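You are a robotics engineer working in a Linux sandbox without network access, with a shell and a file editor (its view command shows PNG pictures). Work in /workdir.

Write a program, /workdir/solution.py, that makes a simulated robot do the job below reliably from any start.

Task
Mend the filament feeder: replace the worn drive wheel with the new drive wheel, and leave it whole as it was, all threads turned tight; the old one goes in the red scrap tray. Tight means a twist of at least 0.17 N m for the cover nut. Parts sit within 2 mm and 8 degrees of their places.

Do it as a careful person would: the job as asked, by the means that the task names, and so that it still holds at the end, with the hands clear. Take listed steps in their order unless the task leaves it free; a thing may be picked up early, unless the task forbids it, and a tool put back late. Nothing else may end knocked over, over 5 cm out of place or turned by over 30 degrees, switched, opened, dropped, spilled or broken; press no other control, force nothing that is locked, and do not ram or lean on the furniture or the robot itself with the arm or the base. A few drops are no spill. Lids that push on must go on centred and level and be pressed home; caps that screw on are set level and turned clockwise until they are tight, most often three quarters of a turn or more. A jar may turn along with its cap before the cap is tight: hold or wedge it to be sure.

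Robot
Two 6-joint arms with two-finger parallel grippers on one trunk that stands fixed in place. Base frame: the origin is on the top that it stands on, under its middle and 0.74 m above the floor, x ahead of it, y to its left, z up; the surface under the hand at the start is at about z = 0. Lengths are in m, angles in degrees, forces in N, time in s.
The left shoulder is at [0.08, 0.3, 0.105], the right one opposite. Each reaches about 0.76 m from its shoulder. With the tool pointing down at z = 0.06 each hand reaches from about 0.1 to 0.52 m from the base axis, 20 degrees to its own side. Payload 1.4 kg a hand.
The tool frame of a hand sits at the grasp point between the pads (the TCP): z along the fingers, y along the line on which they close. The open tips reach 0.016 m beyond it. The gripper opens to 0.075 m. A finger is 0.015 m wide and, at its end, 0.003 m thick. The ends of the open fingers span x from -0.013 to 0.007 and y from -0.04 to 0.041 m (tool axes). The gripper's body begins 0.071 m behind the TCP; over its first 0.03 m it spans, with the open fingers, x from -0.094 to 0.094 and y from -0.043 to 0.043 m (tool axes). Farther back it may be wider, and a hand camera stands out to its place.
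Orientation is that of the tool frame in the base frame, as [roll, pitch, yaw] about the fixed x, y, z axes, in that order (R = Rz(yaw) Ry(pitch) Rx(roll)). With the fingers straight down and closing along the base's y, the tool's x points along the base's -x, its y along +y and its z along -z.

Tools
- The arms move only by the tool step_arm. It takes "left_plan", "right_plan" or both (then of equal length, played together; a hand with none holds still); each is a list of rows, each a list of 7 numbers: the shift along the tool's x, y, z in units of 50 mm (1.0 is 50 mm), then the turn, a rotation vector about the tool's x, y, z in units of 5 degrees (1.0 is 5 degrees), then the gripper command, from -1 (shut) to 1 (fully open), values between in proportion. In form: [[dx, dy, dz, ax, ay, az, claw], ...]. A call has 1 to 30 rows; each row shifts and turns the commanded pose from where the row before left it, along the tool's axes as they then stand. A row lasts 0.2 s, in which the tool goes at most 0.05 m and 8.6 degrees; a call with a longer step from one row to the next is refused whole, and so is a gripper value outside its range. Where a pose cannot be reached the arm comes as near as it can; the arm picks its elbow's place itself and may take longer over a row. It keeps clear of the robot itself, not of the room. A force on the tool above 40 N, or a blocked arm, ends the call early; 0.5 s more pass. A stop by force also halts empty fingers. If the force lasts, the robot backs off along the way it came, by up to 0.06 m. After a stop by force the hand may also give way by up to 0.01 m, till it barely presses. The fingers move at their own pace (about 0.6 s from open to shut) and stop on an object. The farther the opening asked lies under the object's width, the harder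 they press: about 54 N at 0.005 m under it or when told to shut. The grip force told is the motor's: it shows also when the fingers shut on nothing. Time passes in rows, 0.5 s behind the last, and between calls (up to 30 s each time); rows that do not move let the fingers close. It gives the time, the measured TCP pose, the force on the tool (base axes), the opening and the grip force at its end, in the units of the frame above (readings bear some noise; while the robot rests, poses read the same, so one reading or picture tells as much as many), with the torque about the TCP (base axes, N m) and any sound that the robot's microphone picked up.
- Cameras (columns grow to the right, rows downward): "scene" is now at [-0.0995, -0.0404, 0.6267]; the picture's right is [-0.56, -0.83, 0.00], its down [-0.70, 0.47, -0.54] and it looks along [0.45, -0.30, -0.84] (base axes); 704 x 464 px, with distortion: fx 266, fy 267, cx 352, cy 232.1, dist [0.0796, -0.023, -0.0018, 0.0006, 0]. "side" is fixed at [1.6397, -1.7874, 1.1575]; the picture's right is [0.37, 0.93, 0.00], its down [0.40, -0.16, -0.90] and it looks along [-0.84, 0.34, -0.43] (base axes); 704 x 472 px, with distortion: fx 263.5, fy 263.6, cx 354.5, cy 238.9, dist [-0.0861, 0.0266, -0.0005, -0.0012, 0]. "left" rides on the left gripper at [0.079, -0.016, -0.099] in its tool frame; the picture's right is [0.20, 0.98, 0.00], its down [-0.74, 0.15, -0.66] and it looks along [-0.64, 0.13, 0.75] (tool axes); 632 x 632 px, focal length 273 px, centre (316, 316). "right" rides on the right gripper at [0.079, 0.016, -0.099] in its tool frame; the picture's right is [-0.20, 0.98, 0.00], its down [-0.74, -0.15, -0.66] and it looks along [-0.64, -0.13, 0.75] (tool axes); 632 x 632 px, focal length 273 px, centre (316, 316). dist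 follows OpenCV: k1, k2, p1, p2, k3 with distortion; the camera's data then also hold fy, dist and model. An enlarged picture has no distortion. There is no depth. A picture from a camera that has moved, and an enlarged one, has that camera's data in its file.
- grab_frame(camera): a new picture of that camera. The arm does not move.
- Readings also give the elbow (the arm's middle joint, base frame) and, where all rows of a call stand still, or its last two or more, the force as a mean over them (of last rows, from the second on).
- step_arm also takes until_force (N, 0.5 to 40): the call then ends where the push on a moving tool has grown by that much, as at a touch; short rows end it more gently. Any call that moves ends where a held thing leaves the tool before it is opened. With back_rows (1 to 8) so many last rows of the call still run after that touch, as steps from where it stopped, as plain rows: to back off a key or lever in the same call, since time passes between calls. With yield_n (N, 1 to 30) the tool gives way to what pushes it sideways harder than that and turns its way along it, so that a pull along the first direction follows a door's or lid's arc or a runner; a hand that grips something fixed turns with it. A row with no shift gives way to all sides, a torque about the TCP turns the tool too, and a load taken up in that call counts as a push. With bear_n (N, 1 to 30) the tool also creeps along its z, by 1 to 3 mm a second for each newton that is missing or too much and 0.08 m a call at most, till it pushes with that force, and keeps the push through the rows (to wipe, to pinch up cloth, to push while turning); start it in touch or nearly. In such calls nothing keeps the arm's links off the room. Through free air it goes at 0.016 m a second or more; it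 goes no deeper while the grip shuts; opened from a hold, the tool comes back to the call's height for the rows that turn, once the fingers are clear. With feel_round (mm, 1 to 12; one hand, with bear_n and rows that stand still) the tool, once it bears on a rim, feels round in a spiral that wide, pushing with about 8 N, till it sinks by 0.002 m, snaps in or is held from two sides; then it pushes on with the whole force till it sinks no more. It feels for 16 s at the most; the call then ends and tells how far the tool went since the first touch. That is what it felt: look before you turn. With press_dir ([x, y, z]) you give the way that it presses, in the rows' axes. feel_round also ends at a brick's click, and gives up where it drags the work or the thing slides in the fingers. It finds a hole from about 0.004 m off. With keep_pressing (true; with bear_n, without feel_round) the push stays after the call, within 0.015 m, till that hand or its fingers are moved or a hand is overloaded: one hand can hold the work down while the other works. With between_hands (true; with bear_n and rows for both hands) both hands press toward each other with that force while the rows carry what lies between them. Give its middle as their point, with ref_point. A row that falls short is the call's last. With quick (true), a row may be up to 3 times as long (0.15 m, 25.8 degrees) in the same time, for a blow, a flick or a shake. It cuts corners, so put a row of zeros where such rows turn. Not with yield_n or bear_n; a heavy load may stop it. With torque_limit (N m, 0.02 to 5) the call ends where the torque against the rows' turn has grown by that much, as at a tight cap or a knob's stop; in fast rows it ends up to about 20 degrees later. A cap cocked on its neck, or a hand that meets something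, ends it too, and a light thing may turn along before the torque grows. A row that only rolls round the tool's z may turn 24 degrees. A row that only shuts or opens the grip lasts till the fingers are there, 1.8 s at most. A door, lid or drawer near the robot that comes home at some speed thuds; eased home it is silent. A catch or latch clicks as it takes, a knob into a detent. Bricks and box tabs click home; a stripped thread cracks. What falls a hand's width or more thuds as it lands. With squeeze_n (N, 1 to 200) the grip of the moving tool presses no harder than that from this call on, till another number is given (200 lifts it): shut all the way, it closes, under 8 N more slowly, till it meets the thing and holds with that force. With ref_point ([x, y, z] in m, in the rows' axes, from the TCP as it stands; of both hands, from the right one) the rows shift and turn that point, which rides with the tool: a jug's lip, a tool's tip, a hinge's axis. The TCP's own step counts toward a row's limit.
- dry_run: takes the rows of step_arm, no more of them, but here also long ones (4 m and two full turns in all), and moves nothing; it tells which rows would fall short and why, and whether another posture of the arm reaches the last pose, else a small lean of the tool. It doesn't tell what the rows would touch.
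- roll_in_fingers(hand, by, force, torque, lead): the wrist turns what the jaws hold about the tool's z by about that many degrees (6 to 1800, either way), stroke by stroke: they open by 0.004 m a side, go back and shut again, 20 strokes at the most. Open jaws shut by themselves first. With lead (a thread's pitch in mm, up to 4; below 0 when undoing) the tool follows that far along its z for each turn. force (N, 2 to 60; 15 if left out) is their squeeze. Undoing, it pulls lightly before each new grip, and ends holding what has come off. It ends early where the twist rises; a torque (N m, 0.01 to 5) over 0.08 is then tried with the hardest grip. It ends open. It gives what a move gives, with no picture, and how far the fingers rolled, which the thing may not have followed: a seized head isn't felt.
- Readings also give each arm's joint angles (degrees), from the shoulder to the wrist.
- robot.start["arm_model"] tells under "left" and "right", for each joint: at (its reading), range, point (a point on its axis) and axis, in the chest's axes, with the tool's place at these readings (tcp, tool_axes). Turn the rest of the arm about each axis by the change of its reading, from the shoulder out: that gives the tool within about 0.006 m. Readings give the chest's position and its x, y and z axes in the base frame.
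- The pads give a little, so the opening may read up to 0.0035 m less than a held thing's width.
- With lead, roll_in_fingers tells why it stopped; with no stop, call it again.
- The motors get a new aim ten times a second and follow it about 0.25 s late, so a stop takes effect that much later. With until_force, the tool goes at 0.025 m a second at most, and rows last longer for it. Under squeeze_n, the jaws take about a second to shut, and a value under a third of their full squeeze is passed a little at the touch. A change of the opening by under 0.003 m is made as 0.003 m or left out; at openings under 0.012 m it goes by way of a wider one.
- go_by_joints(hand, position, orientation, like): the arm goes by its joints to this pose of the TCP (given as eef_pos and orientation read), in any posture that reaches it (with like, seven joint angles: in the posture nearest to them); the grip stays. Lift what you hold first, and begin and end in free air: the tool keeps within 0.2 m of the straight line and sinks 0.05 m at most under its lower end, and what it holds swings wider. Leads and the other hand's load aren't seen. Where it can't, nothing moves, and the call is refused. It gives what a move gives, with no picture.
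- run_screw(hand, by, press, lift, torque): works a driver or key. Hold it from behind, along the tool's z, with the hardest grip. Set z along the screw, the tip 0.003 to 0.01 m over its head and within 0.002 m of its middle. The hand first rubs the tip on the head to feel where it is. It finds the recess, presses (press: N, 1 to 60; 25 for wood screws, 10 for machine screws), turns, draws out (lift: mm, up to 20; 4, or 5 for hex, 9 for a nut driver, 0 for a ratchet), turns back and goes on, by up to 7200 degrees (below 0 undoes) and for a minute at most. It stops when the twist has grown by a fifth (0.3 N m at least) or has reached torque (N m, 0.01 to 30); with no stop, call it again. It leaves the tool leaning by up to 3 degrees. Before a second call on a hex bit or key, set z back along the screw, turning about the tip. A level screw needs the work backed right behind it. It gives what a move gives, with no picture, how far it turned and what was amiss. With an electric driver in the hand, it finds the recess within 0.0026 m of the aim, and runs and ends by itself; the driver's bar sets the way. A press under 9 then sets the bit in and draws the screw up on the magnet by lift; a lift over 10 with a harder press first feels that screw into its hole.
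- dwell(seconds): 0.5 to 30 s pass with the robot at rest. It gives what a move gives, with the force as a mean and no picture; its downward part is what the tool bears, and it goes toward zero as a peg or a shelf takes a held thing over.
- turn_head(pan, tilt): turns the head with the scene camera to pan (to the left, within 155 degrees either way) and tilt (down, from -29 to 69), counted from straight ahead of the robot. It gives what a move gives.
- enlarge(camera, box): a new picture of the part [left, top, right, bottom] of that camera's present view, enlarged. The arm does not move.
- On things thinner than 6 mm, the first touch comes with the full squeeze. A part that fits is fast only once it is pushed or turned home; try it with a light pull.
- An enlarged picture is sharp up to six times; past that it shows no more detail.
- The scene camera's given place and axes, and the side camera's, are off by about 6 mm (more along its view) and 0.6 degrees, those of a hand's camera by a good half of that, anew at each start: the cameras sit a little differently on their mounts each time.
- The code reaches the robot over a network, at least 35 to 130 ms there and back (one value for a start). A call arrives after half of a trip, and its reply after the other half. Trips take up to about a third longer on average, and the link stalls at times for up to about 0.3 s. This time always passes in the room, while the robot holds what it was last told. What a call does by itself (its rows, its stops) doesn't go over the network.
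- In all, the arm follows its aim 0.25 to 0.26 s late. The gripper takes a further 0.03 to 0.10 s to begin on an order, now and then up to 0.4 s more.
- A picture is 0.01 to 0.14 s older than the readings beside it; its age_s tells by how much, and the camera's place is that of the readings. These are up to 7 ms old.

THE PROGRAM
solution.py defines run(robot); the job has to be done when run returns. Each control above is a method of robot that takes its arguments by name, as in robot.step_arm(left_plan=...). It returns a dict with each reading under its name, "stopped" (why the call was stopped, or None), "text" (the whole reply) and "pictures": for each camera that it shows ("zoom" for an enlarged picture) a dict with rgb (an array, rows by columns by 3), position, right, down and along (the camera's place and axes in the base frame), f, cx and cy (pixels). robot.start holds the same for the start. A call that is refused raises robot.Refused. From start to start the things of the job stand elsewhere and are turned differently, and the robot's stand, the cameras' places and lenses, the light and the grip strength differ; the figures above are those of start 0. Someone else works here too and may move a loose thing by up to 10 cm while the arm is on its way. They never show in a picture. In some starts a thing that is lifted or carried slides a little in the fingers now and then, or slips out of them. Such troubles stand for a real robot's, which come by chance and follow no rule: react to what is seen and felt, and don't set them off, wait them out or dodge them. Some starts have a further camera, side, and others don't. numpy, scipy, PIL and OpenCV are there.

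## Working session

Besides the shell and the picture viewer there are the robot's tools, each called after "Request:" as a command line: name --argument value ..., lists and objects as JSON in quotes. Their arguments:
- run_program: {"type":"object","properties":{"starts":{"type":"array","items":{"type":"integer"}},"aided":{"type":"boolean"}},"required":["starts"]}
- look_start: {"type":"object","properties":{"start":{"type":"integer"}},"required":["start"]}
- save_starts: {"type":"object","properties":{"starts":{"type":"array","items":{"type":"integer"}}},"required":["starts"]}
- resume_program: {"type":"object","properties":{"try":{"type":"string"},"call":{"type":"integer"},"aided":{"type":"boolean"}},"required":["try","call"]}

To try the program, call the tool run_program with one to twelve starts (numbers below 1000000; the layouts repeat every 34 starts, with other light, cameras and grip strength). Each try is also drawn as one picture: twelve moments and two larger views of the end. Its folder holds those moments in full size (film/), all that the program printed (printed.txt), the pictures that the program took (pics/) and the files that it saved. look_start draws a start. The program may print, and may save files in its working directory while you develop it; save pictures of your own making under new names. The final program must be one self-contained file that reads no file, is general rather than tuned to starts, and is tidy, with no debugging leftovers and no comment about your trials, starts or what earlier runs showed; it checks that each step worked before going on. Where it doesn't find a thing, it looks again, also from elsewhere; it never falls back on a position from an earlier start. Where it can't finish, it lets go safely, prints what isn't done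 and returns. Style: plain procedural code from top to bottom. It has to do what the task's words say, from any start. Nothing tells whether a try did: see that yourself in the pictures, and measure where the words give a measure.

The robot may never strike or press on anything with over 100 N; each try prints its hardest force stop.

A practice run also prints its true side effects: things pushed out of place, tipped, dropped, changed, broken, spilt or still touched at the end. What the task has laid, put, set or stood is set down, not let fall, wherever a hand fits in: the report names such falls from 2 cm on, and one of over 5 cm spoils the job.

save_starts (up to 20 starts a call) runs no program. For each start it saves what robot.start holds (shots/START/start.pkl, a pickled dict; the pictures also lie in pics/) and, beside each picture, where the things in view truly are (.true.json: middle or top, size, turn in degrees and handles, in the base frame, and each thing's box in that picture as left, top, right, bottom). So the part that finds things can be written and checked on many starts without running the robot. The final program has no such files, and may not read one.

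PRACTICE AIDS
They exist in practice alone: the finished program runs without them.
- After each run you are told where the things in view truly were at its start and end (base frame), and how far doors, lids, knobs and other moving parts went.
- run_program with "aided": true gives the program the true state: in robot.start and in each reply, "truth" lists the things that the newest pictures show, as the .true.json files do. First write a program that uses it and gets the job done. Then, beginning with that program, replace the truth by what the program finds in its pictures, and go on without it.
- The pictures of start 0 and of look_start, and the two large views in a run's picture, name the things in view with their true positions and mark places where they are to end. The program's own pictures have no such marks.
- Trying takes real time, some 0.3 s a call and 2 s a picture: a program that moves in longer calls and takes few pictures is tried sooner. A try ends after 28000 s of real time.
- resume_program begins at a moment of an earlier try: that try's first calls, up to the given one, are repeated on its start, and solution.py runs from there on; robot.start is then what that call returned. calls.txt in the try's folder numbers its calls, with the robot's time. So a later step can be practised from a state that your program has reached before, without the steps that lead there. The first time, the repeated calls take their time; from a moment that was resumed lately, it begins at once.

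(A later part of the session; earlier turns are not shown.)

```bash
cd /workdir && cat see.py find.py
```

```text
def make_part(name, kind, width, height, seat, entry, bite, colour, model, lobes=0, under=None):
    """A part's frame stands in the middle of its underside. It goes onto its pin at the height entry, and on the feeder the
    fingers reach down over it by bite. model is its outline from above, under that from below where the two differ."""
    body = slab(58, 22, 9, 0, 9) if kind == 'cover' else drum(width / 2 + .3, 0, height, n=16)
    return SimpleNamespace(name=name, kind=kind, width=width, height=height, seat=flat(*seat), entry=entry, bite=bite, colour=colour,
                           model=model, lobes=lobes, under=under, body=body, middle=np.array([0, 0, height / 2]),
                           over=frame(turn([0, 180, 0]), (0, 0, height)), sided=False, state='fitted', pose=None, grasp=None, rise=0.0)
def list_parts():
    nut = [(rim(3.35, 12), 'any'), (rim(12.08, 11.7, 18, .6), 'any'), (drum(12, 3, 12), None), (rim(12.18, .3, 18, .6), 'any')]
    knob = [(drum(13, 2, 15), None), (rim(17, 15, 8, 1.8), 'blue'), (drum(17, 6, 15), None), (rim(17, .6, 8, 1.8), 'blue')]
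    wheel = [(rim(4.35, 18), 'any'), (rim(15.05, 17.6), 'any'), (drum(15, 3, 18), None), (rim(15.05, .4), 'any')]
    bearing = [(rim(6.45, 9), 'any'), (rim(11.28, 9), 'blue'), (drum(14.1, 0, 9, .6), 'any')]
    socket = [(drum(6.4, 18, 18, n=6), 'any')] + wheel[1:]
    S.knob = make_part('feed knob', 'knob', 32, 16, (0, 0, 81), 91, 13, 'blue', knob, 8, [(rim(4.3, 16), 'any')] + knob)
    S.nuts = [make_part('cover nut', 'nut', 24, 12, (x, 0, 79), 86.3, 9.5, 'any', nut, 18) for x in (-46, 46)]
    S.cover = make_part('cover', 'cover', 44, 9, (0, 0, 70), 91, 8.5, 'orange', [(slab(58, 22.1, 9, 0, 9, 1), 'orange')])
    S.bearing = make_part('bearing', 'bearing', 28, 9, (0, 0, 60), 91, 7.5, 'blue', bearing)
    S.worn = make_part('worn wheel', 'wheel', 30, 18, (0, 0, 42), 91, 8, 'any', wheel, 0, socket)
    S.new = make_part('new wheel', 'wheel', 30, 18, (0, 0, 42), 91, 7, 'brass', wheel, 0, socket)
    S.new.state = 'lost'
    S.new.sided = S.knob.sided = True
    S.parts = [S.knob, *S.nuts, S.cover, S.bearing, S.worn, S.new]
PINS = [drum(4, 42, 91, n=8)] + [drum(r, 42, z, at=(x, 0), n=8) for x in (-46, 46) for r, z in ((3, 86.3), (5.3, 70))]
GEAR = [X * (end, end, 1) for end in (1, -1) for X in (slab(24, 8, 0, 42, 53, at=(40, -21)), slab(4, 9, 0, 42, 56, at=(15, -27)),
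                                                        slab(4, 9, 0, 42, 56, at=(15, 27)), drum(10, 42, 58, at=(26.5, 0), n=8))]
FRAME = [(X, None) for X in PINS + GEAR] + [(slab(58, 31.15, 8, 40.6, 42.1, .7), 'red'), (slab(24, 24, 0, 7, 36), None), (slab(75, 55, .5, 2.4, 7.2, .5), 'grey')]
WHOLE, WIDE, NEAR, CLOSE = (0, 0, 632, 632), (86, 0, 546, 460), (146, 50, 486, 390), (216, 180, 416, 380)
def tool_of(reply, hand):
    return frame(Rot.from_euler('xyz', reply[hand + '_orientation'], degrees=True).as_matrix(), np.array(reply[hand + '_eef_pos']) * 1000)
def pose_of(part):
    return hand_pose() @ part.grasp if part is S.held else S.feeder @ part.seat if part.state == 'fitted' else part.pose
def picture(camera, box):
    reply = S.reply
    p = soften(dict(S.robot.enlarge(camera=camera, box=[int(v) for v in box])['pictures']['zoom']))
    p['hidden'] = np.zeros(p['rgb'].shape[:2], np.uint8)
    if camera == 'scene':
        p['view'] = S.scene_view = inv(S.scene_shift @ camera_pose(p))
        cube = grid((-1, 1), (-1, 1), (-1, 1))
        for hand in ('left', 'right'):
            tool = tool_of(reply, hand)
            shoulder, elbow, wrist = S.shoulders[hand], np.array(reply[hand + '_elbow']) * 1000, carry(tool, (-44, 0, -240))
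            for a, b in ((shoulder * (1, 1, 0), shoulder), (shoulder, elbow), (elbow + (0, 0, 50), wrist), (wrist, carry(tool, (-35, 0, -90)))):
                paint(p['hidden'], p, carry(inv(camera_pose(p)), np.vstack([a + 36 * cube, b + 36 * cube])), 0)
            for X in fingers(reply[hand + '_grip_width'] * 1000):
                paint(p['hidden'], p, carry(inv(camera_pose(p)) @ tool, X), p['f'] / 100)
        around = grid(range(100, 400, 10), range(-250, 250, 10), [0])
    else:
        p['view'], p['width'] = S.mount @ inv(hand_pose()), S.width
        for X in fingers(S.width):
            paint(p['hidden'], p, carry(S.mount, X), p['f'] / 110)
        around = carry(S.feeder, np.vstack([border(90 + d, 70 + d, 0) for d in range(0, 80, 10)]))
    if camera not in S.tint:
        S.tint[camera] = tint_of(p, around)
    p['soft'] *= S.tint[camera]
    return p
def snap(box):
    return picture(S.hand, box)
def overview():
    height, width = S.start['pictures']['scene']['rgb'].shape[:2]
    return picture('scene', (0, 0, width, height))
def zoom_on(camera, X, margin):
    """An enlarged picture of these points and what lies round them."""
    lens = S.start['pictures'][camera]
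    view = S.mount @ inv(hand_pose()) if camera == S.hand else S.scene_view
    uv = pixels(lens, carry(view, (X[:, None] + margin * grid((-1, 1), (-1, 1), [0])).reshape(-1, 3)))
    size = np.array(lens['rgb'].shape[1::-1])
    side = np.clip(np.ptp(uv, axis=0).max(), 130, size.min())
    corner = np.clip((uv.min(0) + uv.max(0) - side) / 2, 0, size - side)
    return picture(camera, (*corner, *corner + side))
def see_feeder(p, rough=False, learn=False):
    """Fits the feeder's outline, which tells where the hand truly is."""
    bodies = [(carry(inv(S.feeder) @ pose_of(q), q.body), None) for q in S.parts if q is S.held or q.state != 'lost' and q is not S.cover]
    if S.cover is not S.held and S.cover.state != 'lost':
        bodies.append((carry(inv(S.feeder) @ pose_of(S.cover), S.cover.model[0][0]), 'orange' if S.cover.state == 'fitted' else None))
    bodies += FRAME
    guess = T = S.mount @ inv(hand_pose()) @ S.feeder
    loose = np.array([10, 10, 8, 3.5, 3.5, 4]) if rough else np.array([2, 2, 2, .5, .5, .6])
    for reach in (70, 40, 16) if rough else (20,):
        T = search(p, T, bodies, p['hidden'], HEART, loose, reach)
    T, info = fit(p, guess, bodies, p['hidden'], HEART, loose, (6, 4, 3), T)
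    good = info['share'] > .65 and info['count'] > 60
    if good:
        if learn:
            S.views.append((S.q, T, info['H']))
            calibrate()
        take_up_play(T, info['H'])
        p['view'] = S.mount @ inv(hand_pose())
    log('feeder', info['share'], info['count'], info.get('x'), 'play', S.play)
    return good
def see_part(p, part, guess, loose, hidden=None):
    """The part's pose near a guess, and the share of its outline that is seen there."""
    hidden = p['hidden'] if hidden is None else hidden
    guess, loose = p['view'] @ guess, np.array(loose, float)
    from_below = guess[:3, 2] @ carry(guess, part.middle) > 0
    over, model = (part.over, part.under or part.model) if from_below else (np.eye(4), part.model)
    lobes = 6 if from_below and part.kind == 'wheel' else part.lobes
    if part.kind != 'cover':
        loose[5] = 45 / lobes if lobes else .01
    best = guess @ over, dict(share=0, count=0)
    for phase in np.array([0, 1, -1, 2, -2]) * 72 / lobes if lobes else [0]:
        start = T = guess @ over @ flat(0, 0, 0, phase)
        reach = int(3 * max(*loose[:3], loose[5] * (part.kind == 'cover')) * p['f'] / max(guess[2, 3], 50)) + 4
        for reach in (min(reach, 160), 24) if reach > 36 else (reach,):
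            T = search(p, T, model, hidden, part.middle, loose, reach)
        T, info = fit(p, start, model, hidden, part.middle, loose, (5, 4, 3), T)
        if info['count'] > 25 and info['share'] > best[1]['share']:
            best = T, info
    log('see', part.name, best[1]['share'], best[1]['count'], best[1].get('x'))
    return inv(p['view']) @ best[0] @ over, best[1]['share']
def see_held():
    """Measures how the part sits in the fingers."""
    part = S.held
    p = snap(NEAR if part.kind == 'cover' else CLOSE)
    for loose, least in (((.8, .8, .8, 1.2, 1.2, 1), .8), ((3, 3, 3, 6, 6, 1), .6)):
        pose, share = see_part(p, part, pose_of(part), loose)
        if share > least:
            part.grasp = inv(hand_pose()) @ pose
            break
    log('held', carry(part.grasp, part.middle), np.degrees(part.grasp[:2, 2]), S.width)
def level_of(part):
    """The height of the part's underside on its shaft or studs as the hand's camera sees it; None if it is not there."""
    see_feeder(snap(NEAR))
    foot = S.feeder @ flat(*part.seat[:2, 3])
    p = zoom_on(S.hand, carry(foot, np.vstack([part.body + (0, 0, z) for z in (part.seat[2, 3], part.entry)])), 8)
    def look(level):
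        hidden = p['hidden'].copy()
        for X in PINS:
            top = (level + part.height) * (part.kind == 'cover' or abs(X[:, 0].mean() - part.seat[0, 3]) < 1)
            if X[:, 2].max() > max(top, level):
                paint(hidden, p, carry(p['view'] @ S.feeder, np.maximum(X, (-99, -99, max(top, level)))), 4)
        pose, share = see_part(p, part, raised(foot, level), (.6, .6, 1.2, 1, 1, .5), hidden)
        return share, pose[2, 3] - foot[2, 3]
    share, level = look(max(look(level) for level in np.arange(part.seat[2, 3], part.entry, 3))[1])
    log('level', part.name, share, level, where(part))
    return level if share > .62 else None
def edge_fields(p):
    """For each of eight directions, how surely an edge runs that way near each pixel."""
    light = np.linalg.norm(p['soft'], axis=2, keepdims=True) + 40
    gx, gy = (cv2.Sobel(p['soft'], cv2.CV_32F, *order) / (4 * light) for order in ((1, 0), (0, 1)))
    rise = [np.linalg.norm(gx * np.cos(a) + gy * np.sin(a), axis=2) for a in np.arange(8) * np.pi / 8]
    level = [np.maximum(rise[k - 4] - 1.2 * rise[k] - .01, 0).astype(np.float32) for k in range(8)]
    return np.array([cv2.GaussianBlur(cv2.dilate(x / (x + .05), np.ones((4, 4))), (0, 0), .8) for x in level])
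def likely_poses(p, part, farthest):
    """Poses of the part, standing or on its side, whose rims lie on edges in the picture; the best come first."""
    fields, eye = edge_fields(p), inv(p['view'])[:3, 3]
    if S.leaflet is not None:
        page = carry(p['view'] @ S.leaflet @ EASEL, grid(range(-215, 216, 43), range(15, 316, 30), [0]))
        if (page[:, 2] > 30).any():
            paint(p['hidden'], p, page[page[:, 2] > 30], 0)
    fields[:, p['hidden'] > 0] = .25
    colour = cv2.blur(shade(p, part.colour).astype(np.float32) * (p['hidden'] == 0), (25, 25))
    busy = cv2.blur(fields.max(0) * (p['hidden'] == 0), (61, 61)) + (part.kind == 'cover')
    uv = np.argwhere(((colour > .12) & (busy > .08))[::3, ::3])[:, ::-1] * 3
    if part.kind == 'cover':
        turns = [turn([0, 0, yaw]) for yaw in range(0, 180, 3)]
        ring = np.array([(x, y, 0) for x in range(-42, 43, 14) for y in (-22, 22)] + [(x, y, 0) for x in (-58, 58) for y in (-9, -3, 3, 9)], float)
        along = np.where(np.abs(ring[:, :1]) > 50, (0, 1, 0), (1, 0, 0))
    else:
        turns = [np.eye(3)] + [turn([0, 0, yaw]) @ turn([0, 90, 0]) for yaw in range(0, 180, 15)]
        ring = drum(part.width / 2, 0, 0, n=20)[:20]
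        along = np.cross((0, 0, .05), ring)
    others = np.array([carry(pose_of(q), q.middle) for q in S.parts if q is not part and q.state != 'lost' and q is not S.cover])
    found = []
    for R, floor in itertools.product(turns, (2, 44, 62, 80)):
        spots = ground(p, uv, floor - ((part.body - part.middle) @ R.T)[:, 2].min())
        keep = (np.linalg.norm(spots - eye, axis=1) < farthest) & (np.linalg.norm(spots[:, None] - others, axis=2).min(1) > 14)
        spots = spots[keep & ((floor < 10) | (np.abs(carry(inv(S.feeder), spots)[:, :2]) < (62, 36)).all(1))]
        facing = np.sign((eye - spots) @ R[:, 2])[:, None, None] * R[:, 2] * part.height / 2
        X = spots[:, None] + ring @ R.T
        X = np.concatenate([X + facing, np.where(((eye - spots) @ R @ ring.T > 0)[..., None], X - facing, X + facing)], 1)
        a, b = pixels(p, carry(p['view'], X)), pixels(p, carry(p['view'], X + np.vstack([along, along]) @ R.T))
        way = np.rint(np.arctan2((b - a)[..., 1], (b - a)[..., 0]) * 8 / np.pi).astype(int) % 8
        u, v = np.moveaxis(np.clip(np.rint(a).astype(int), 0, np.array(colour.shape[::-1]) - 1), -1, 0)
        score = fields[way, v, u].mean(1)
        found += [(score[k], frame(R, spots[k]) @ frame(t=-part.middle)) for k in np.argsort(-score)[:40]]
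    out = []
    for score, pose in sorted(found, key=lambda f: -f[0]):
        at = pixels(p, carry(p['view'] @ pose, part.middle))
        if all(np.linalg.norm(at - other) > 14 or abs(pose[2, 2] - T[2, 2]) > .5 for _, T, other in out):
            out.append((score, pose, at))
    log('likely', part.name, [(round(float(s), 2), carry(inv(S.feeder), T[:3, 3]).round().tolist(), round(tilt_of(T))) for s, T, _ in out[:5]])
    return [pose for score, pose, _ in out[:5] if score > .42]
def recognise(part, guess):
    """The part's pose if the hand's camera, enlarged, shows it near the guess with either face up; else None."""
    p = zoom_on(S.hand, carry(guess, part.body), 10)
    best = 0, None
    for loose in ((3, 3, 3, .5, .5, 4), (4, 4, 4, 9, 9, 4)):
        for start in (guess, guess @ part.over) if part.under and abs(facing(part, guess)) > .4 else [guess]:
            pose, share = see_part(p, part, start, loose)
            best = max(best, (share + .07 * (part is S.knob and facing(part, start) < 0), pose), key=lambda b: b[0])
        if best[0] > .88:
            break
    return best[1] if best[0] > .72 else None
def facing(part, pose):
    """1 if the part's top faces the hand's camera, -1 if its underside does, 0 if it is seen edge on."""
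    ray = (hand_pose() @ inv(S.mount))[:3, 3] - carry(pose, part.middle)
    return pose[:3, 2] @ ray / np.linalg.norm(ray)
def confirm(part, pose):
    """Looks at a find again, from near by and from another side, where one of its faces shows."""
    middle = carry(pose, part.middle)
    edge_on = [middle + side * np.cross(pose[:3, 2], (0, 0, 170)) + (0, 0, 215) for side in (1, -1)]
    look_at(middle, 2 * edge_on if abs(pose[2, 2]) < .5 else [(hand_pose() @ inv(S.mount))[:3, 3]])
    for guess in [pose] + [T for T in likely_poses(snap(WHOLE), part, 480) if np.linalg.norm(carry(T, part.middle) - middle) < 30]:
        seen = recognise(part, guess)
        if seen is not None:
            return seen
    return None
def places_to_look(part):
    feeder = S.feeder[:3, 3]
    if part.pose is not None:
        last = part.pose[:3, 3] * (1, 1, 0)
        yield from [last + (0, 0, 80 * (np.abs(carry(inv(S.feeder), last)[:2]) < (62, 36)).all())] * 2
    for middle in [feeder] + [feeder + d for d in grid((-200, 200), (-200, 200), [0])]:
        for pose in likely_poses(zoom_on('scene', middle[None], 230), part, 1200)[:2]:
            yield pose[:3, 3]
        if middle is feeder:
            yield from carry(S.feeder, drum(140, 0, 0, n=6)[:6])
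    yield from carry(S.feeder, drum(300, 0, 0, n=8)[:8])
def find(part):
    """Searches for a part whose place is not known, on its own pin first if it was lost there."""
    grip(75)
    if part.pose is not None and np.hypot(*(inv(S.feeder @ part.seat) @ part.pose)[:2, 3]) < 12:
        go_over(raised(grasp_for(part, S.feeder @ part.seat, part.bite), part.entry - part.seat[2, 3] + part.bite + 8))
        level = level_of(part)
        if level is not None and level < part.entry - .5:
            part.state, part.rise = 'fitted', level - part.seat[2, 3]
            return
    eyes = []
    for place in places_to_look(part):
        if np.linalg.norm((place - S.shoulders[S.hand])[:2]) > 580:
            continue
        eyes.append(look_at(place, eyes[-1:]))
        seen = (recognise(part, guess) for guess in likely_poses(snap(WHOLE), part, 480))
        pose = next((pose for pose in seen if pose is not None), None)
        pose = None if pose is None else confirm(part, pose)
        if pose is not None:
            part.pose, part.state = pose, 'loose'
            log('FOUND', part.name, where(part))
            return
    raise Hopeless(f'the {part.name} is not to be found')
def find_tray():
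    """Looks at the tray from near by, as it may have been moved."""
    eyes = []
    for pan in (0, 0, -50, 50, 0):
        eyes.append(look_at(carry(S.tray, (0, 0, 20)), eyes))
        p = snap(WHOLE)
        if S.held:
            paint(p['hidden'], p, carry(p['view'] @ pose_of(S.held), S.held.body), 3)
        S.tray, score = max((S.tray, .1), match(p, TRAY_MARKS, range(0, 180, 3)), key=lambda m: m[1])
        log('tray', score, S.tray[:3, 3], yaw_of(S.tray))
        if score > .88:
            return
        if score < .6:
            face_feeder(pan)
            S.tray = max((S.tray, score), match(overview(), TRAY_MARKS, range(0, 180, 6)), key=lambda m: m[1])[0]
            face_feeder()
    raise Hopeless('the scrap tray is not to be found')
def face_feeder(aside=0):
    S.robot.turn_head(pan=float(np.degrees(np.arctan2(S.feeder[1, 3], S.feeder[0, 3])) + aside), tilt=58)
```

```bash
cd /workdir && cat plan.py task.py
```

```text
CRUISE, LEAN = 122.0, 36.0
def block(T, X):
    low, high = np.min(X, 0), np.max(X, 0)
    return inv(T @ frame(t=(low + high) / 2)), (high - low) / 2
def obstacles(but=None):
    out = [block(S.feeder, X) for X in PINS + GEAR + [slab(75, 55, 0, 0, 7.3), slab(58, 31, 0, 7, 42)]]
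    out += [block(pose_of(q), q.body) for q in S.parts if q is not but and q is not S.held and q.state != 'lost']
    if S.tray is not None:
        out += [block(S.tray, [(x * 75, y * 55, 0), (x * 68 - y * 75, y * 48 - x * 55, 30), (x * 68 + y * 75, y * 48 + x * 55, 30)])
                for x, y in ((1, 0), (-1, 0), (0, 1), (0, -1))]
    if S.leaflet is not None:
        out.append(block(S.leaflet @ EASEL, [(-235, -20, -170), (235, 310, 12)]))
    out += [block(flat(*at[:2]), X) for at in S.shoulders.values() for X in (slab(45, 45, 0, 0, 140), slab(38, 105, 0, 0, 12, at=(-10, 0)))]
    out += [block(flat(0, 0), X) for X in (slab(38, 38, 0, 0, 600), slab(50, 50, 0, 0, 12))]
    out.append(block(tool_of(S.start, 'left' if S.hand == 'right' else 'right'), slab(110, 70, 0, -300, 25)))
    return out

def distance(X, blocks):
    """How far each point lies outside the nearest block."""
    out = np.full(X.shape[:-1], 1e3)
    for T, half in blocks:
        d = np.abs(carry(T, X)) - half
        out = np.minimum(out, np.linalg.norm(np.maximum(d, 0), axis=-1) + np.minimum(d.max(-1), 0))
    return out
def envelope(opening):
    """Points on the outside of the fingers, the gripper's body, the camera and the wrist."""
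    out = [(x, side * (opening / 2 + y), z) for z in (16, 10, 4, -3, -12, -22, -33, -44, -55, -66) for side in (1, -1)
           for x in np.linspace(-7 - (16 - z) * .9, 6.5, 5) for y in (0, np.interp(-z, (-16, 13, 66), (3, 8, 30)))]
    out += [(x, y, z) for x in range(-94, 95, 47) for y in (-45, 0, 45) for z in (-71, -101, -125)]
    out += [(x - 44, y, z) for x, y, z in drum(45, -260, -160, n=8)]
    return np.array(out, float)
def clearance(T, X, blocks):
    """The room round these points of the tool on a straight way down to the pose T."""
    return distance(carry(T, X) + np.array([0, 12, 30, 60])[:, None, None] * (0, 0, 1), blocks).min()
def strain(T):
    """Zero for a pose that the arm takes with ease, large for one that it cannot take."""
    q = posture(T)
    miss = np.abs(gap(hand_pose(q), T)).max()
    margin = np.minimum(q - S.range[:, 0], S.range[:, 1] - q)
    return 10 * miss + 20 * max(0, 6 - margin[[0, 1, 4, 5]].min()) + max(0, 25 - margin[2]) + abs(q[5]) / 60
def go_over(goal):
    """Up to a safe height, across by the clearest of a few ways, and down to the goal."""
    here = hand_pose()
    way = gap(here, goal)
    if np.linalg.norm(way[:2]) < 4 and np.linalg.norm(way[3:]) < 5:
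        return travel(goal)
    a, b = (raised(T, max(0, CRUISE - T[2, 3])) for T in (here, goal))
    X, blocks, ways = envelope(S.width), obstacles(), []
    inward = (a[:3, 3] + b[:3, 3]) / 2 * (0, 0, 1) + S.feeder[:3, 3]
    for between in ([], [frame(b[:3, :3], a[:3, 3])], [frame(a[:3, :3], b[:3, 3])], [frame(a[:3, :3], inward), frame(b[:3, :3], inward)]):
        stops = [a, *between, b]
        poses = [frame(hand_pose(q)[:3, :3], t) for A, B in zip(stops, stops[1:])
                 for q, t in zip(np.linspace(posture(A), posture(B), 12), np.linspace(A[:3, 3], B[:3, 3], 12))]
        ways.append((min(distance(np.array([carry(T, X[X[:, 2] < -20]) for T in poses]), blocks).min(), 25) - len(between), stops))
    stops = max(ways, key=lambda w: w[0])[1]
    travel(stops[0], stops[0], *stops[1:], b, goal)
def tilt_of(T):
    return np.degrees(np.arccos(np.clip(T[2, 2], -1, 1)))
def best_of(options, opening, blocks):
    """Of hand poses, given as (cost, pose), the one that has room and that the arm takes with ease, and its cost."""
    X = envelope(opening)
    near = np.array([T[:3, 3] for _, T in options])
    blocks = [b for b in blocks if distance(near, [b]).min() < 250]
    rooms = np.array([clearance(T, X, blocks) for _, T in options])
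    costs = [cost for cost, _ in options] + np.maximum(0, 20 - rooms) * .4 + np.maximum(0, 6 - rooms) * 4
    best = None, 1e9
    for k in np.argsort(costs):
        if costs[k] < best[1]:
            best = min(best, (options[k][1], costs[k] + strain(options[k][1])), key=lambda o: o[1])
    return best
def grasp_for(part, pose, bite):
    """The hand's pose for taking a part, as near along its axis as there is room for; the fingers reach down over it by bite."""
    middle, axis, X = carry(pose, part.middle), pose[:3, 2], envelope(part.width)
    floor = carry(pose, part.body)[:, 2].min() + part.height - bite
    across = pose[:3, 1] if part.kind == 'cover' else np.cross(axis, (0, 0, 1))
    if part.kind == 'cover' or 8 < tilt_of(pose) < 172:
        closings = [side * across / np.linalg.norm(across) for side in (1, -1)]
    else:
        closings = [turn([0, 0, yaw_of(pose) + yaw])[:, 1] for yaw in range(0, 360, 10)]
    options = []
    for y, lean in itertools.product(closings, np.linspace(-LEAN, LEAN, 7)):
        x = np.cross((0, 0, 1), y) / np.hypot(*y[:2])
        T = frame(np.c_[x, y, np.cross(x, y)] @ turn([0, lean, 0]), middle)
        skew = 180 - tilt_of(inv(T) @ pose)
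        skew = skew if part.sided else min(skew, 180 - skew)
        back = (carry(T, X)[:, 2].min() - floor) / -T[2, 2]
        T = T @ frame(t=(0, 0, min(back, -12 if skew > 40 else bite - part.height / 2 - 16)))
        home = 0 if skew > 14 or part.kind not in ('knob', 'cover') else min(strain(S.feeder @ part.seat @ inv(pose) @ T), 4)
        options.append((skew / 2 + home + 200 * (skew > 150), T))
    return best_of(options, part.width + 13, obstacles(part))[0]
def skew_of(part):
    """How far the held part's axis is turned from the tool's, about the line on which the fingers close."""
    return np.degrees(np.arctan2(part.grasp[0, 2], -part.grasp[2, 2]))
def ways_to_lay(part, pose, step=10):
    """Hand poses that bring the held part to this pose or to one that looks the same, as upright as the hand's lean allows."""
    step = 180 if part.kind == 'cover' else 45 if part.kind == 'knob' else step
    middle, skew = carry(part.grasp, part.middle), skew_of(part)
    grasp = frame(turn([0, skew - np.clip(skew, -LEAN, LEAN), 0]), middle) @ frame(t=-middle) @ part.grasp
    lift = -carry(inv(grasp) @ part.grasp, part.body)[:, 2].min()
    return [(3 * (yaw > 0), pose @ flat(0, 0, lift, yaw) @ inv(grasp)) for yaw in range(0, 360, step)]
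def look_at(point, earlier=()):
    """Takes the hand's camera to where it sees this point, well away from its earlier places; gives its new place."""
    point, blocks, options = np.asarray(point, float), obstacles(), []
    for yaw, back in itertools.product(range(0, 360, 20), (50, 100, 160)):
        T = upright((*point[:2], CRUISE + 6), yaw) @ frame(t=(back, 0, 0))
        eye = (T @ inv(S.mount))[:3, 3]
        sight = distance(np.linspace(point + (0, 0, 14), eye, 16)[1:], blocks).min()
        way = gap(hand_pose(), T)
        known = sum(max(0, 200 - np.linalg.norm(eye - other)) for other in earlier)
        options.append((np.linalg.norm(way) / 50 + back / 25 + max(0, 12 - sight) + known / 6, T))
    go_over(best_of(options, S.width, blocks)[0])
    return (hand_pose() @ inv(S.mount))[:3, 3]
def free_spot(part):
    """A bare place on the bench near the feeder where the hand has room, as a pose of the part."""
    p = zoom_on('scene', S.feeder[None, :3, 3], 230)
    bare = shade(p, 'bench') * ramp(edge_fields(p).max(0), .6, .3)
    blocks = obstacles(part)
    known = [carry(S.feeder, slab(90, 70, 0, 0, 0))] + [at + slab(38, 100, 0, 0, 0) for at in S.shoulders.values()]
    known += [carry(T, X) for T, X in ((S.tray, slab(75, 55, 0, 0, 0)), (S.leaflet, slab(200, 0, 0, 0, 0))) if T is not None]
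    bench = cv2.convexHull(np.vstack(known)[:, :2].astype(np.float32))
    patch = grid(range(-66, 67, 11), range(-30, 31, 10), [0]) if part.kind == 'cover' else grid(range(-24, 25, 8), range(-24, 25, 8), [0])
    options = []
    for spot in carry(S.feeder, grid(range(-264, 265, 12), range(-264, 265, 12), [0])):
        off_bench = max(0, 25 - cv2.pointPolygonTest(bench, (float(spot[0]), float(spot[1])), True))
        reach = np.linalg.norm((spot - S.shoulders[S.hand])[:2])
        if off_bench < 60 and 160 < reach < 430:
            for yaw in (0, 45, 90, 135) if part.kind == 'cover' else [0]:
                options.append((np.linalg.norm(spot - hand_pose()[:3, 3] * (1, 1, 0)) / 10 + off_bench + max(0, abs(reach - 290) - 70) / 5,
                                flat(*spot, yaw_of(S.feeder) + yaw)))
    patches = np.array([carry(T, patch) for _, T in options])
    costs = np.array([c for c, _ in options]) + 120 * (1 - sample(p, bare, patches, .85).mean(1))
    costs += 1.5 * np.maximum(0, 22 - distance(patches + (0, 0, 3), blocks).min(1))
    best = 1e9, None
    for k in np.argsort(costs)[:60]:
        if costs[k] < best[0] - 2:
            best = min(best, (costs[k] + best_of(ways_to_lay(part, options[k][1], 30), part.width + 16, blocks)[1], options[k][1]), key=lambda o: o[0])
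    log('spot', part.name, best[0], carry(inv(S.feeder), best[1][:3, 3]))
    return best[1]
FINE, FAIR, ROUGH = (.5, 1, .5, .7), (.8, 1, .7, 1.5), (2, 1.5, 1, 2)
GENTLE, HARDEST = 35, 200
def find_feeder():
    for pan, tilt in (S.start['head pan, tilt'], (0, 55), (-45, 55), (45, 55)):
        S.robot.turn_head(pan=float(pan), tilt=float(tilt))
        pose, score = match(overview(), FEEDER_MARKS, range(0, 180, 6))
        log('feeder match', score)
        if score > .6:
            S.feeder = S.feeder0 = pose
            return face_feeder()
    raise Hopeless('the feeder is not to be seen')
def over_feeder(point, roll):
    """The upright pose at a point of the feeder with the wrist rolled about this far."""
    point = carry(S.feeder, point)
    out = point - S.points[0]
    return upright(point, np.degrees(np.arctan2(out[1], out[0])) + 180 + roll)
def measure_up():
    """Looks at the feeder from several sides, to learn where it and the hand truly are, and at what stands round it."""
    take_arm('left' if S.feeder[1, 3] > 0 else 'right')
    S.views, S.finger_views, S.fitted, pictures = [], [], np.zeros(16), [(overview(), None)]
    travel(raised(hand_pose(), 140 - hand_pose()[2, 3]), over_feeder((0, 0, 140), 0))
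    pose, score = match(snap(WHOLE), FEEDER_MARKS, range(0, 180, 3))
    log('hand match', score, gap(S.feeder, pose))
    if score > .5:
        S.feeder = S.feeder0 = pose
    for roll in (0, 85, -85, 40, -40, 20):
        travel(over_feeder((0, 0, 138 - 4 * len(S.views)), roll))
        p = snap(NEAR if S.views else WIDE)
        see_fingers(p)
        see_feeder(p, len(S.views) < 3, True)
        pictures += [(snap(WHOLE), S.q), (overview(), None)]
        log(S.fitted, len(S.finger_views))
        if len(S.views) == 4:
            break
    if len(S.views) < 3:
        raise Hopeless('the feeder cannot be made out from near by')
    for p, q in pictures:
        if q is not None:
            p['view'] = S.mount @ inv(hand_pose(q))
    S.tray, tray = max((match(p, TRAY_MARKS, range(0, 180, 6)) for p, _ in pictures), key=lambda m: m[1])
    S.leaflet, leaflet = max((match(p, LEAFLET_MARKS, range(0, 360, 5)) for p, _ in pictures), key=lambda m: m[1])
    log('tray', tray, S.tray[:3, 3], yaw_of(S.tray), 'leaflet', leaflet, S.leaflet[:3, 3], yaw_of(S.leaflet))
    find_tray()
    find(S.new)
def height(part):
    return carry(inv(S.feeder) @ pose_of(part), part.middle)[2] - part.height / 2
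def off_centre(part):
    return np.hypot(*(inv(S.feeder @ part.seat) @ pose_of(part))[:2, 3])
def close_on(part, squeeze, pose):
    grip(0, squeeze_n=squeeze)
    if abs(S.width - part.width + 1) > 3:
        grip(part.width + 13)
        travel(raised(hand_pose(), 25), pace=6)
        part.pose, part.state = pose, 'lost'
        raise Trouble(f'the fingers missed the {part.name}')
    part.grasp = inv(hand_pose()) @ pose
    part.grasp[1, 3] -= carry(part.grasp, part.middle)[1]
    if part.grasp[2, 2] > 0 and not part.sided:
        part.grasp = part.grasp @ part.over
    S.held = part
    log('closed', part.name, rel())
def let_go():
    part, S.held = S.held, None
    part.pose = hand_pose() @ part.grasp
    if abs(S.force[2]) > 3:
        send([S.q] * 2)
    grip(part.width + 13)
def leave(part, state):
    let_go()
    part.state = state
    travel(raised(hand_pose(), part.height + 10), pace=6)
def reach_round(part, goal):
    """Brings the open fingers down round a part that is on the feeder."""
    above = raised(goal, part.bite + 5)
    S.opening = part.width + 13
    go_over(above)
    see_feeder(snap(NEAR), learn=True)
    settle(above, (1.5, 3, 1, 1.5))
    travel(goal, pace=5)
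    see_feeder(snap(NEAR))
    settle(goal, FAIR)
def take_hold(part, rise=0.0):
    """Grips a part that is on its pin, this far above its seat."""
    pose = raised(S.feeder @ part.seat, rise)
    reach_round(part, grasp_for(part, pose, part.bite))
    close_on(part, HARDEST if part.kind in ('knob', 'bearing') else GENTLE, pose)
def draw_up(part):
    """Pulls the held part straight up till it is clear of its pin, the harder the tighter it sits."""
    goal = raised(hand_pose(), part.entry + 9 - height(part))
    for _ in range(9):
        travel(goal, pace=4)
        log('draw', rel())
        if height(part) > part.entry + 3:
            part.state = 'loose'
            return
        if S.force[2] < -34:
            break
        goal = raised(goal, 5)
    raise Trouble(f'the {part.name} does not come off')
def regrip_nut(nut, way, squeeze):
    """Winds the open hand back round the nut and grips it anew; gives the grip's point and the room for a stroke."""
    point = carry(S.feeder @ nut.seat, (0, 0, 18.5 + nut.rise))
    if S.held:
        let_go()
    spin(point, -way * room_to_turn(point, -way))
    settle(upright(point, yaw_of(hand_pose())), (1.5, 1.2, 1.2, 5))
    close_on(nut, squeeze, raised(S.feeder @ nut.seat, nut.rise))
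    return point, room_to_turn(point, way)
def comes_up():
    """Tries the held part with a light pull."""
    before = hand_pose()
    travel(raised(before, 8), pace=4)
    log('pulled', rel())
    if hand_pose()[2, 3] > before[2, 3] + 4:
        return True
    travel(before)
    return False
def unscrew(nut):
    reach_round(nut, over_feeder(carry(nut.seat, (0, 0, 18.5 + nut.rise)), -100))
    for stroke in range(16):
        point, by = regrip_nut(nut, -1, GENTLE if stroke else HARDEST)
        rise = min(by / 360, 6 - nut.rise)
        spin(point, -by, rise)
        nut.rise += rise
        log('turned', nut.rise, S.reply['time'], rel())
        if nut.rise > 5.5 and comes_up():
            return draw_up(nut)
    leave(nut, 'lost')
    raise Trouble('a cover nut does not come loose')
def set_down(part, goal):
    """Lowers the held part till it bears on what is under it, and lets go."""
    go_over(raised(goal, 9))
    settle(raised(goal, 7), ROUGH)
    for _ in range(5):
        goal = raised(goal, -3)
        travel(goal, pace=3)
        log('down', rel(), gap(hand_pose(), goal))
        if hand_pose()[2, 3] > goal[2, 3] + 2.5:
            break
    leave(part, 'loose')
def park(part):
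    upright_enough = abs(skew_of(part)) < LEAN
    if upright_enough:
        see_held()
    set_down(part, best_of(ways_to_lay(part, free_spot(part)), part.width + 16, obstacles())[0])
    pose = recognise(part, part.pose) if upright_enough else None
    part.pose, part.state = (part.pose, 'lost') if pose is None else (pose, 'loose')
def scrap(part):
    find_tray()
    see_held()
    options = [(np.hypot(x, y) / 10, T) for x in (-36, -18, 0, 18, 36) for y in (-18, 0, 18) for _, T in ways_to_lay(part, S.tray @ flat(x, y, 3), 20)]
    set_down(part, best_of(options, part.width + 13, obstacles())[0])
def pick_up(part):
    """Takes a loose part, after a last look at it from just above."""
    goal, lift = grasp_for(part, part.pose, part.height - 1), np.ptp(carry(part.pose, part.body)[:, 2])
    S.opening = part.width + 16
    go_over(raised(goal, lift + 12))
    pose = recognise(part, part.pose)
    if pose is None:
        part.state = 'lost'
        raise Trouble(f'the {part.name} is not where it was')
    change, part.pose = pose @ inv(part.pose), pose
    if tilt_of(frame(turn(turn_of(change) * (1, 1, 0)))) > 30 and part.sided:
        raise Trouble(f'the {part.name} lies the other way round')
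    goal = (change if part.kind == 'cover' else frame(t=carry(pose, part.middle) - carry(inv(change) @ pose, part.middle))) @ goal
    settle(raised(goal, lift + 5), ROUGH)
    travel(goal, pace=5)
    settle(goal, FAIR, tries=4)
    close_on(part, GENTLE, pose)
    travel(raised(hand_pose(), 20), pace=6)
def fetch(part):
    """Gets the part to hang square in the fingers, right side up, unless it turns out to be on its pin."""
    for _ in range(12):
        if S.held is part:
            if abs(skew_of(part)) < LEAN:
                see_held()
            if abs(skew_of(part)) < 8:
                return
            park(part)
        elif part.state == 'lost':
            find(part)
        elif part.state == 'loose':
            pick_up(part)
        else:
            return
    raise Trouble(f'the {part.name} cannot be set upright')
def thread_on(part, depth, pushes):
    """Lowers the held part over its pin till it has entered by this depth; gives the part's pose at the height of the bench."""
    foot = best_of(ways_to_lay(part, S.feeder @ raised(part.seat, 10 * (part.kind == 'wheel'))), part.width + 13, obstacles())[0] @ part.grasp
    foot[2, 3] = S.feeder[2, 3]
    go_over(raised(foot, part.entry + 8) @ inv(part.grasp))
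    for _ in range(6):
        see_held()
        for _ in range(3):
            see_feeder(snap(NEAR))
            before = S.q
            if settle(raised(foot, part.entry + 3.5) @ inv(part.grasp), FINE, part.grasp[:3, 3]) and S.q is before:
                break
        log('aimed', part.name, rel(), where(part))
        for push in pushes:
            travel(raised(foot, part.entry - push) @ inv(part.grasp), pace=2)
            log('sunk', height(part), rel(), where(part))
            if height(part) < part.entry - depth and off_centre(part) < 2.5:
                return foot
            if off_centre(part) > 1.4:
                break
        travel(raised(foot, part.entry + 5) @ inv(part.grasp), pace=4)
    park(part)
    raise Trouble(f'the {part.name} does not go on')
def push_down(part, foot, level):
    """Brings the threaded part's underside down to this level, the harder the tighter it goes."""
    for push in range(1, 45, 6):
        travel(raised(foot, level - push) @ inv(part.grasp), pace=4)
        log('pushed', height(part), rel(), where(part))
        if height(part) < level + 1 or S.force[2] > 30:
            break
def put_on(part):
    if part.kind in ('bearing', 'knob'):
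        grip(0, squeeze_n=HARDEST)
        push_down(part, thread_on(part, 3.5, (7, 15, 23, 30)), part.seat[2, 3] - 2 * (part is S.knob))
    elif part.kind == 'nut':
        thread_on(part, -1, (5,))
        part.rise = 6.0
    else:
        push_down(part, thread_on(part, 7, (12,)), max(part.seat[2, 3], 52))
    leave(part, 'fitted')
def seat_wheel(wheel, level):
    """Turns the wheel under a light push till its socket takes the shaft's hexagon."""
    goal = min((S.feeder @ upright((0, 0, level + 27), yaw) for yaw in (35, 215)), key=lambda T: strain(T) + strain(T @ flat(0, 0, 0, 70)))
    reach_round(wheel, goal)
    close_on(wheel, GENTLE, S.feeder @ flat(0, 0, level))
    for _ in range(9):
        spin(goal[:3, 3] - (0, 0, 6), 8, swing=3)
        log('wheel', height(wheel), rel())
        if height(wheel) < level - 3:
            break
def tighten(nut):
    """Turns the nut by small steps with the hardest grip; tells whether the twist rose well above what is asked."""
    point, _ = regrip_nut(nut, 1, HARDEST)
    yaw, twists = yaw_of(hand_pose()), [0]
    for by in range(3, 42, 3):
        travel(upright(point, yaw - by))
        twists.append(S.torque[2])
        if np.mean(twists[-2:]) > .35:
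            break
    log('twists', np.array(twists), where(nut))
    return np.mean(sorted(twists)[-2:]) > .29
def screw_on(nut):
    """Starts the nut, tries it with a pull, runs it down and tightens it."""
    reach_round(nut, over_feeder(carry(nut.seat, (0, 0, 18.5 + nut.rise)), 100))
    for _ in range(16):
        starting, due = nut.rise > 5.5, nut.rise == 0
        point, by = regrip_nut(nut, 1, GENTLE)
        sink = min(by / 360, nut.rise)
        spin(point - (0, 0, 5 * starting), by, -sink)
        nut.rise -= sink
        log('turned', nut.rise, S.torque[2], S.lead[5], rel())
        if starting and comes_up():
            draw_up(nut)
            raise Trouble('a cover nut did not take the thread')
        if (due or S.torque[2] > .13 and nut.rise < 2) and tighten(nut):
            return leave(nut, 'fitted')
    leave(nut, 'lost')
    raise Trouble('a cover nut does not get tight')
def remove(part):
    """Takes a part off and lays it on the bench, or the worn wheel in the tray."""
    if part.state == 'lost':
        find(part)
    if part.state == 'fitted' and part.kind == 'nut':
        unscrew(part)
    elif part.state == 'fitted':
        take_hold(part, part.rise)
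        draw_up(part)
    if part is S.worn:
        fetch(part)
        return scrap(part)
    if not S.held and distance(carry(part.pose, part.body), [block(S.feeder, slab(62, 36, 0, 30, 99))]).min() < 10:
        pick_up(part)
    if S.held:
        park(part)
    if part.state == 'lost':
        raise Trouble(f'the {part.name} is not where it was laid')
def refit(part):
    """Puts a part in its place and makes it fast, and looks whether it sits right."""
    fetch(part)
    if S.held:
        checkpoint(part.name + ' held')
        put_on(part)
    if part.kind == 'nut':
        screw_on(part)
    home = part.seat[2, 3]
    for _ in range(4):
        level = level_of(part)
        if level is None:
            part.state = 'lost'
            raise Trouble(f'the {part.name} is not in its place')
        part.rise = max(level - home, 0)
        if part.rise < 1.5:
            return
        if part.kind == 'nut':
            break
        if part.kind == 'wheel' and part.rise > 6:
            seat_wheel(part, level)
        else:
            take_hold(part, part.rise)
            push_down(part, S.feeder, home - 2)
        leave(part, 'fitted')
    raise Trouble(f'the {part.name} does not go home')
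def persist(step, part):
    for tries_left in range(7, -1, -1):
        try:
            if S.held and S.held.state == 'fitted':
                leave(S.held, 'fitted')
            return step(part)
        except Trouble as trouble:
            log('TROUBLE', trouble, where(part))
            checkpoint('trouble')
            if not tries_left or DEV.impatient and tries_left < 6:
                raise Hopeless(trouble)
```

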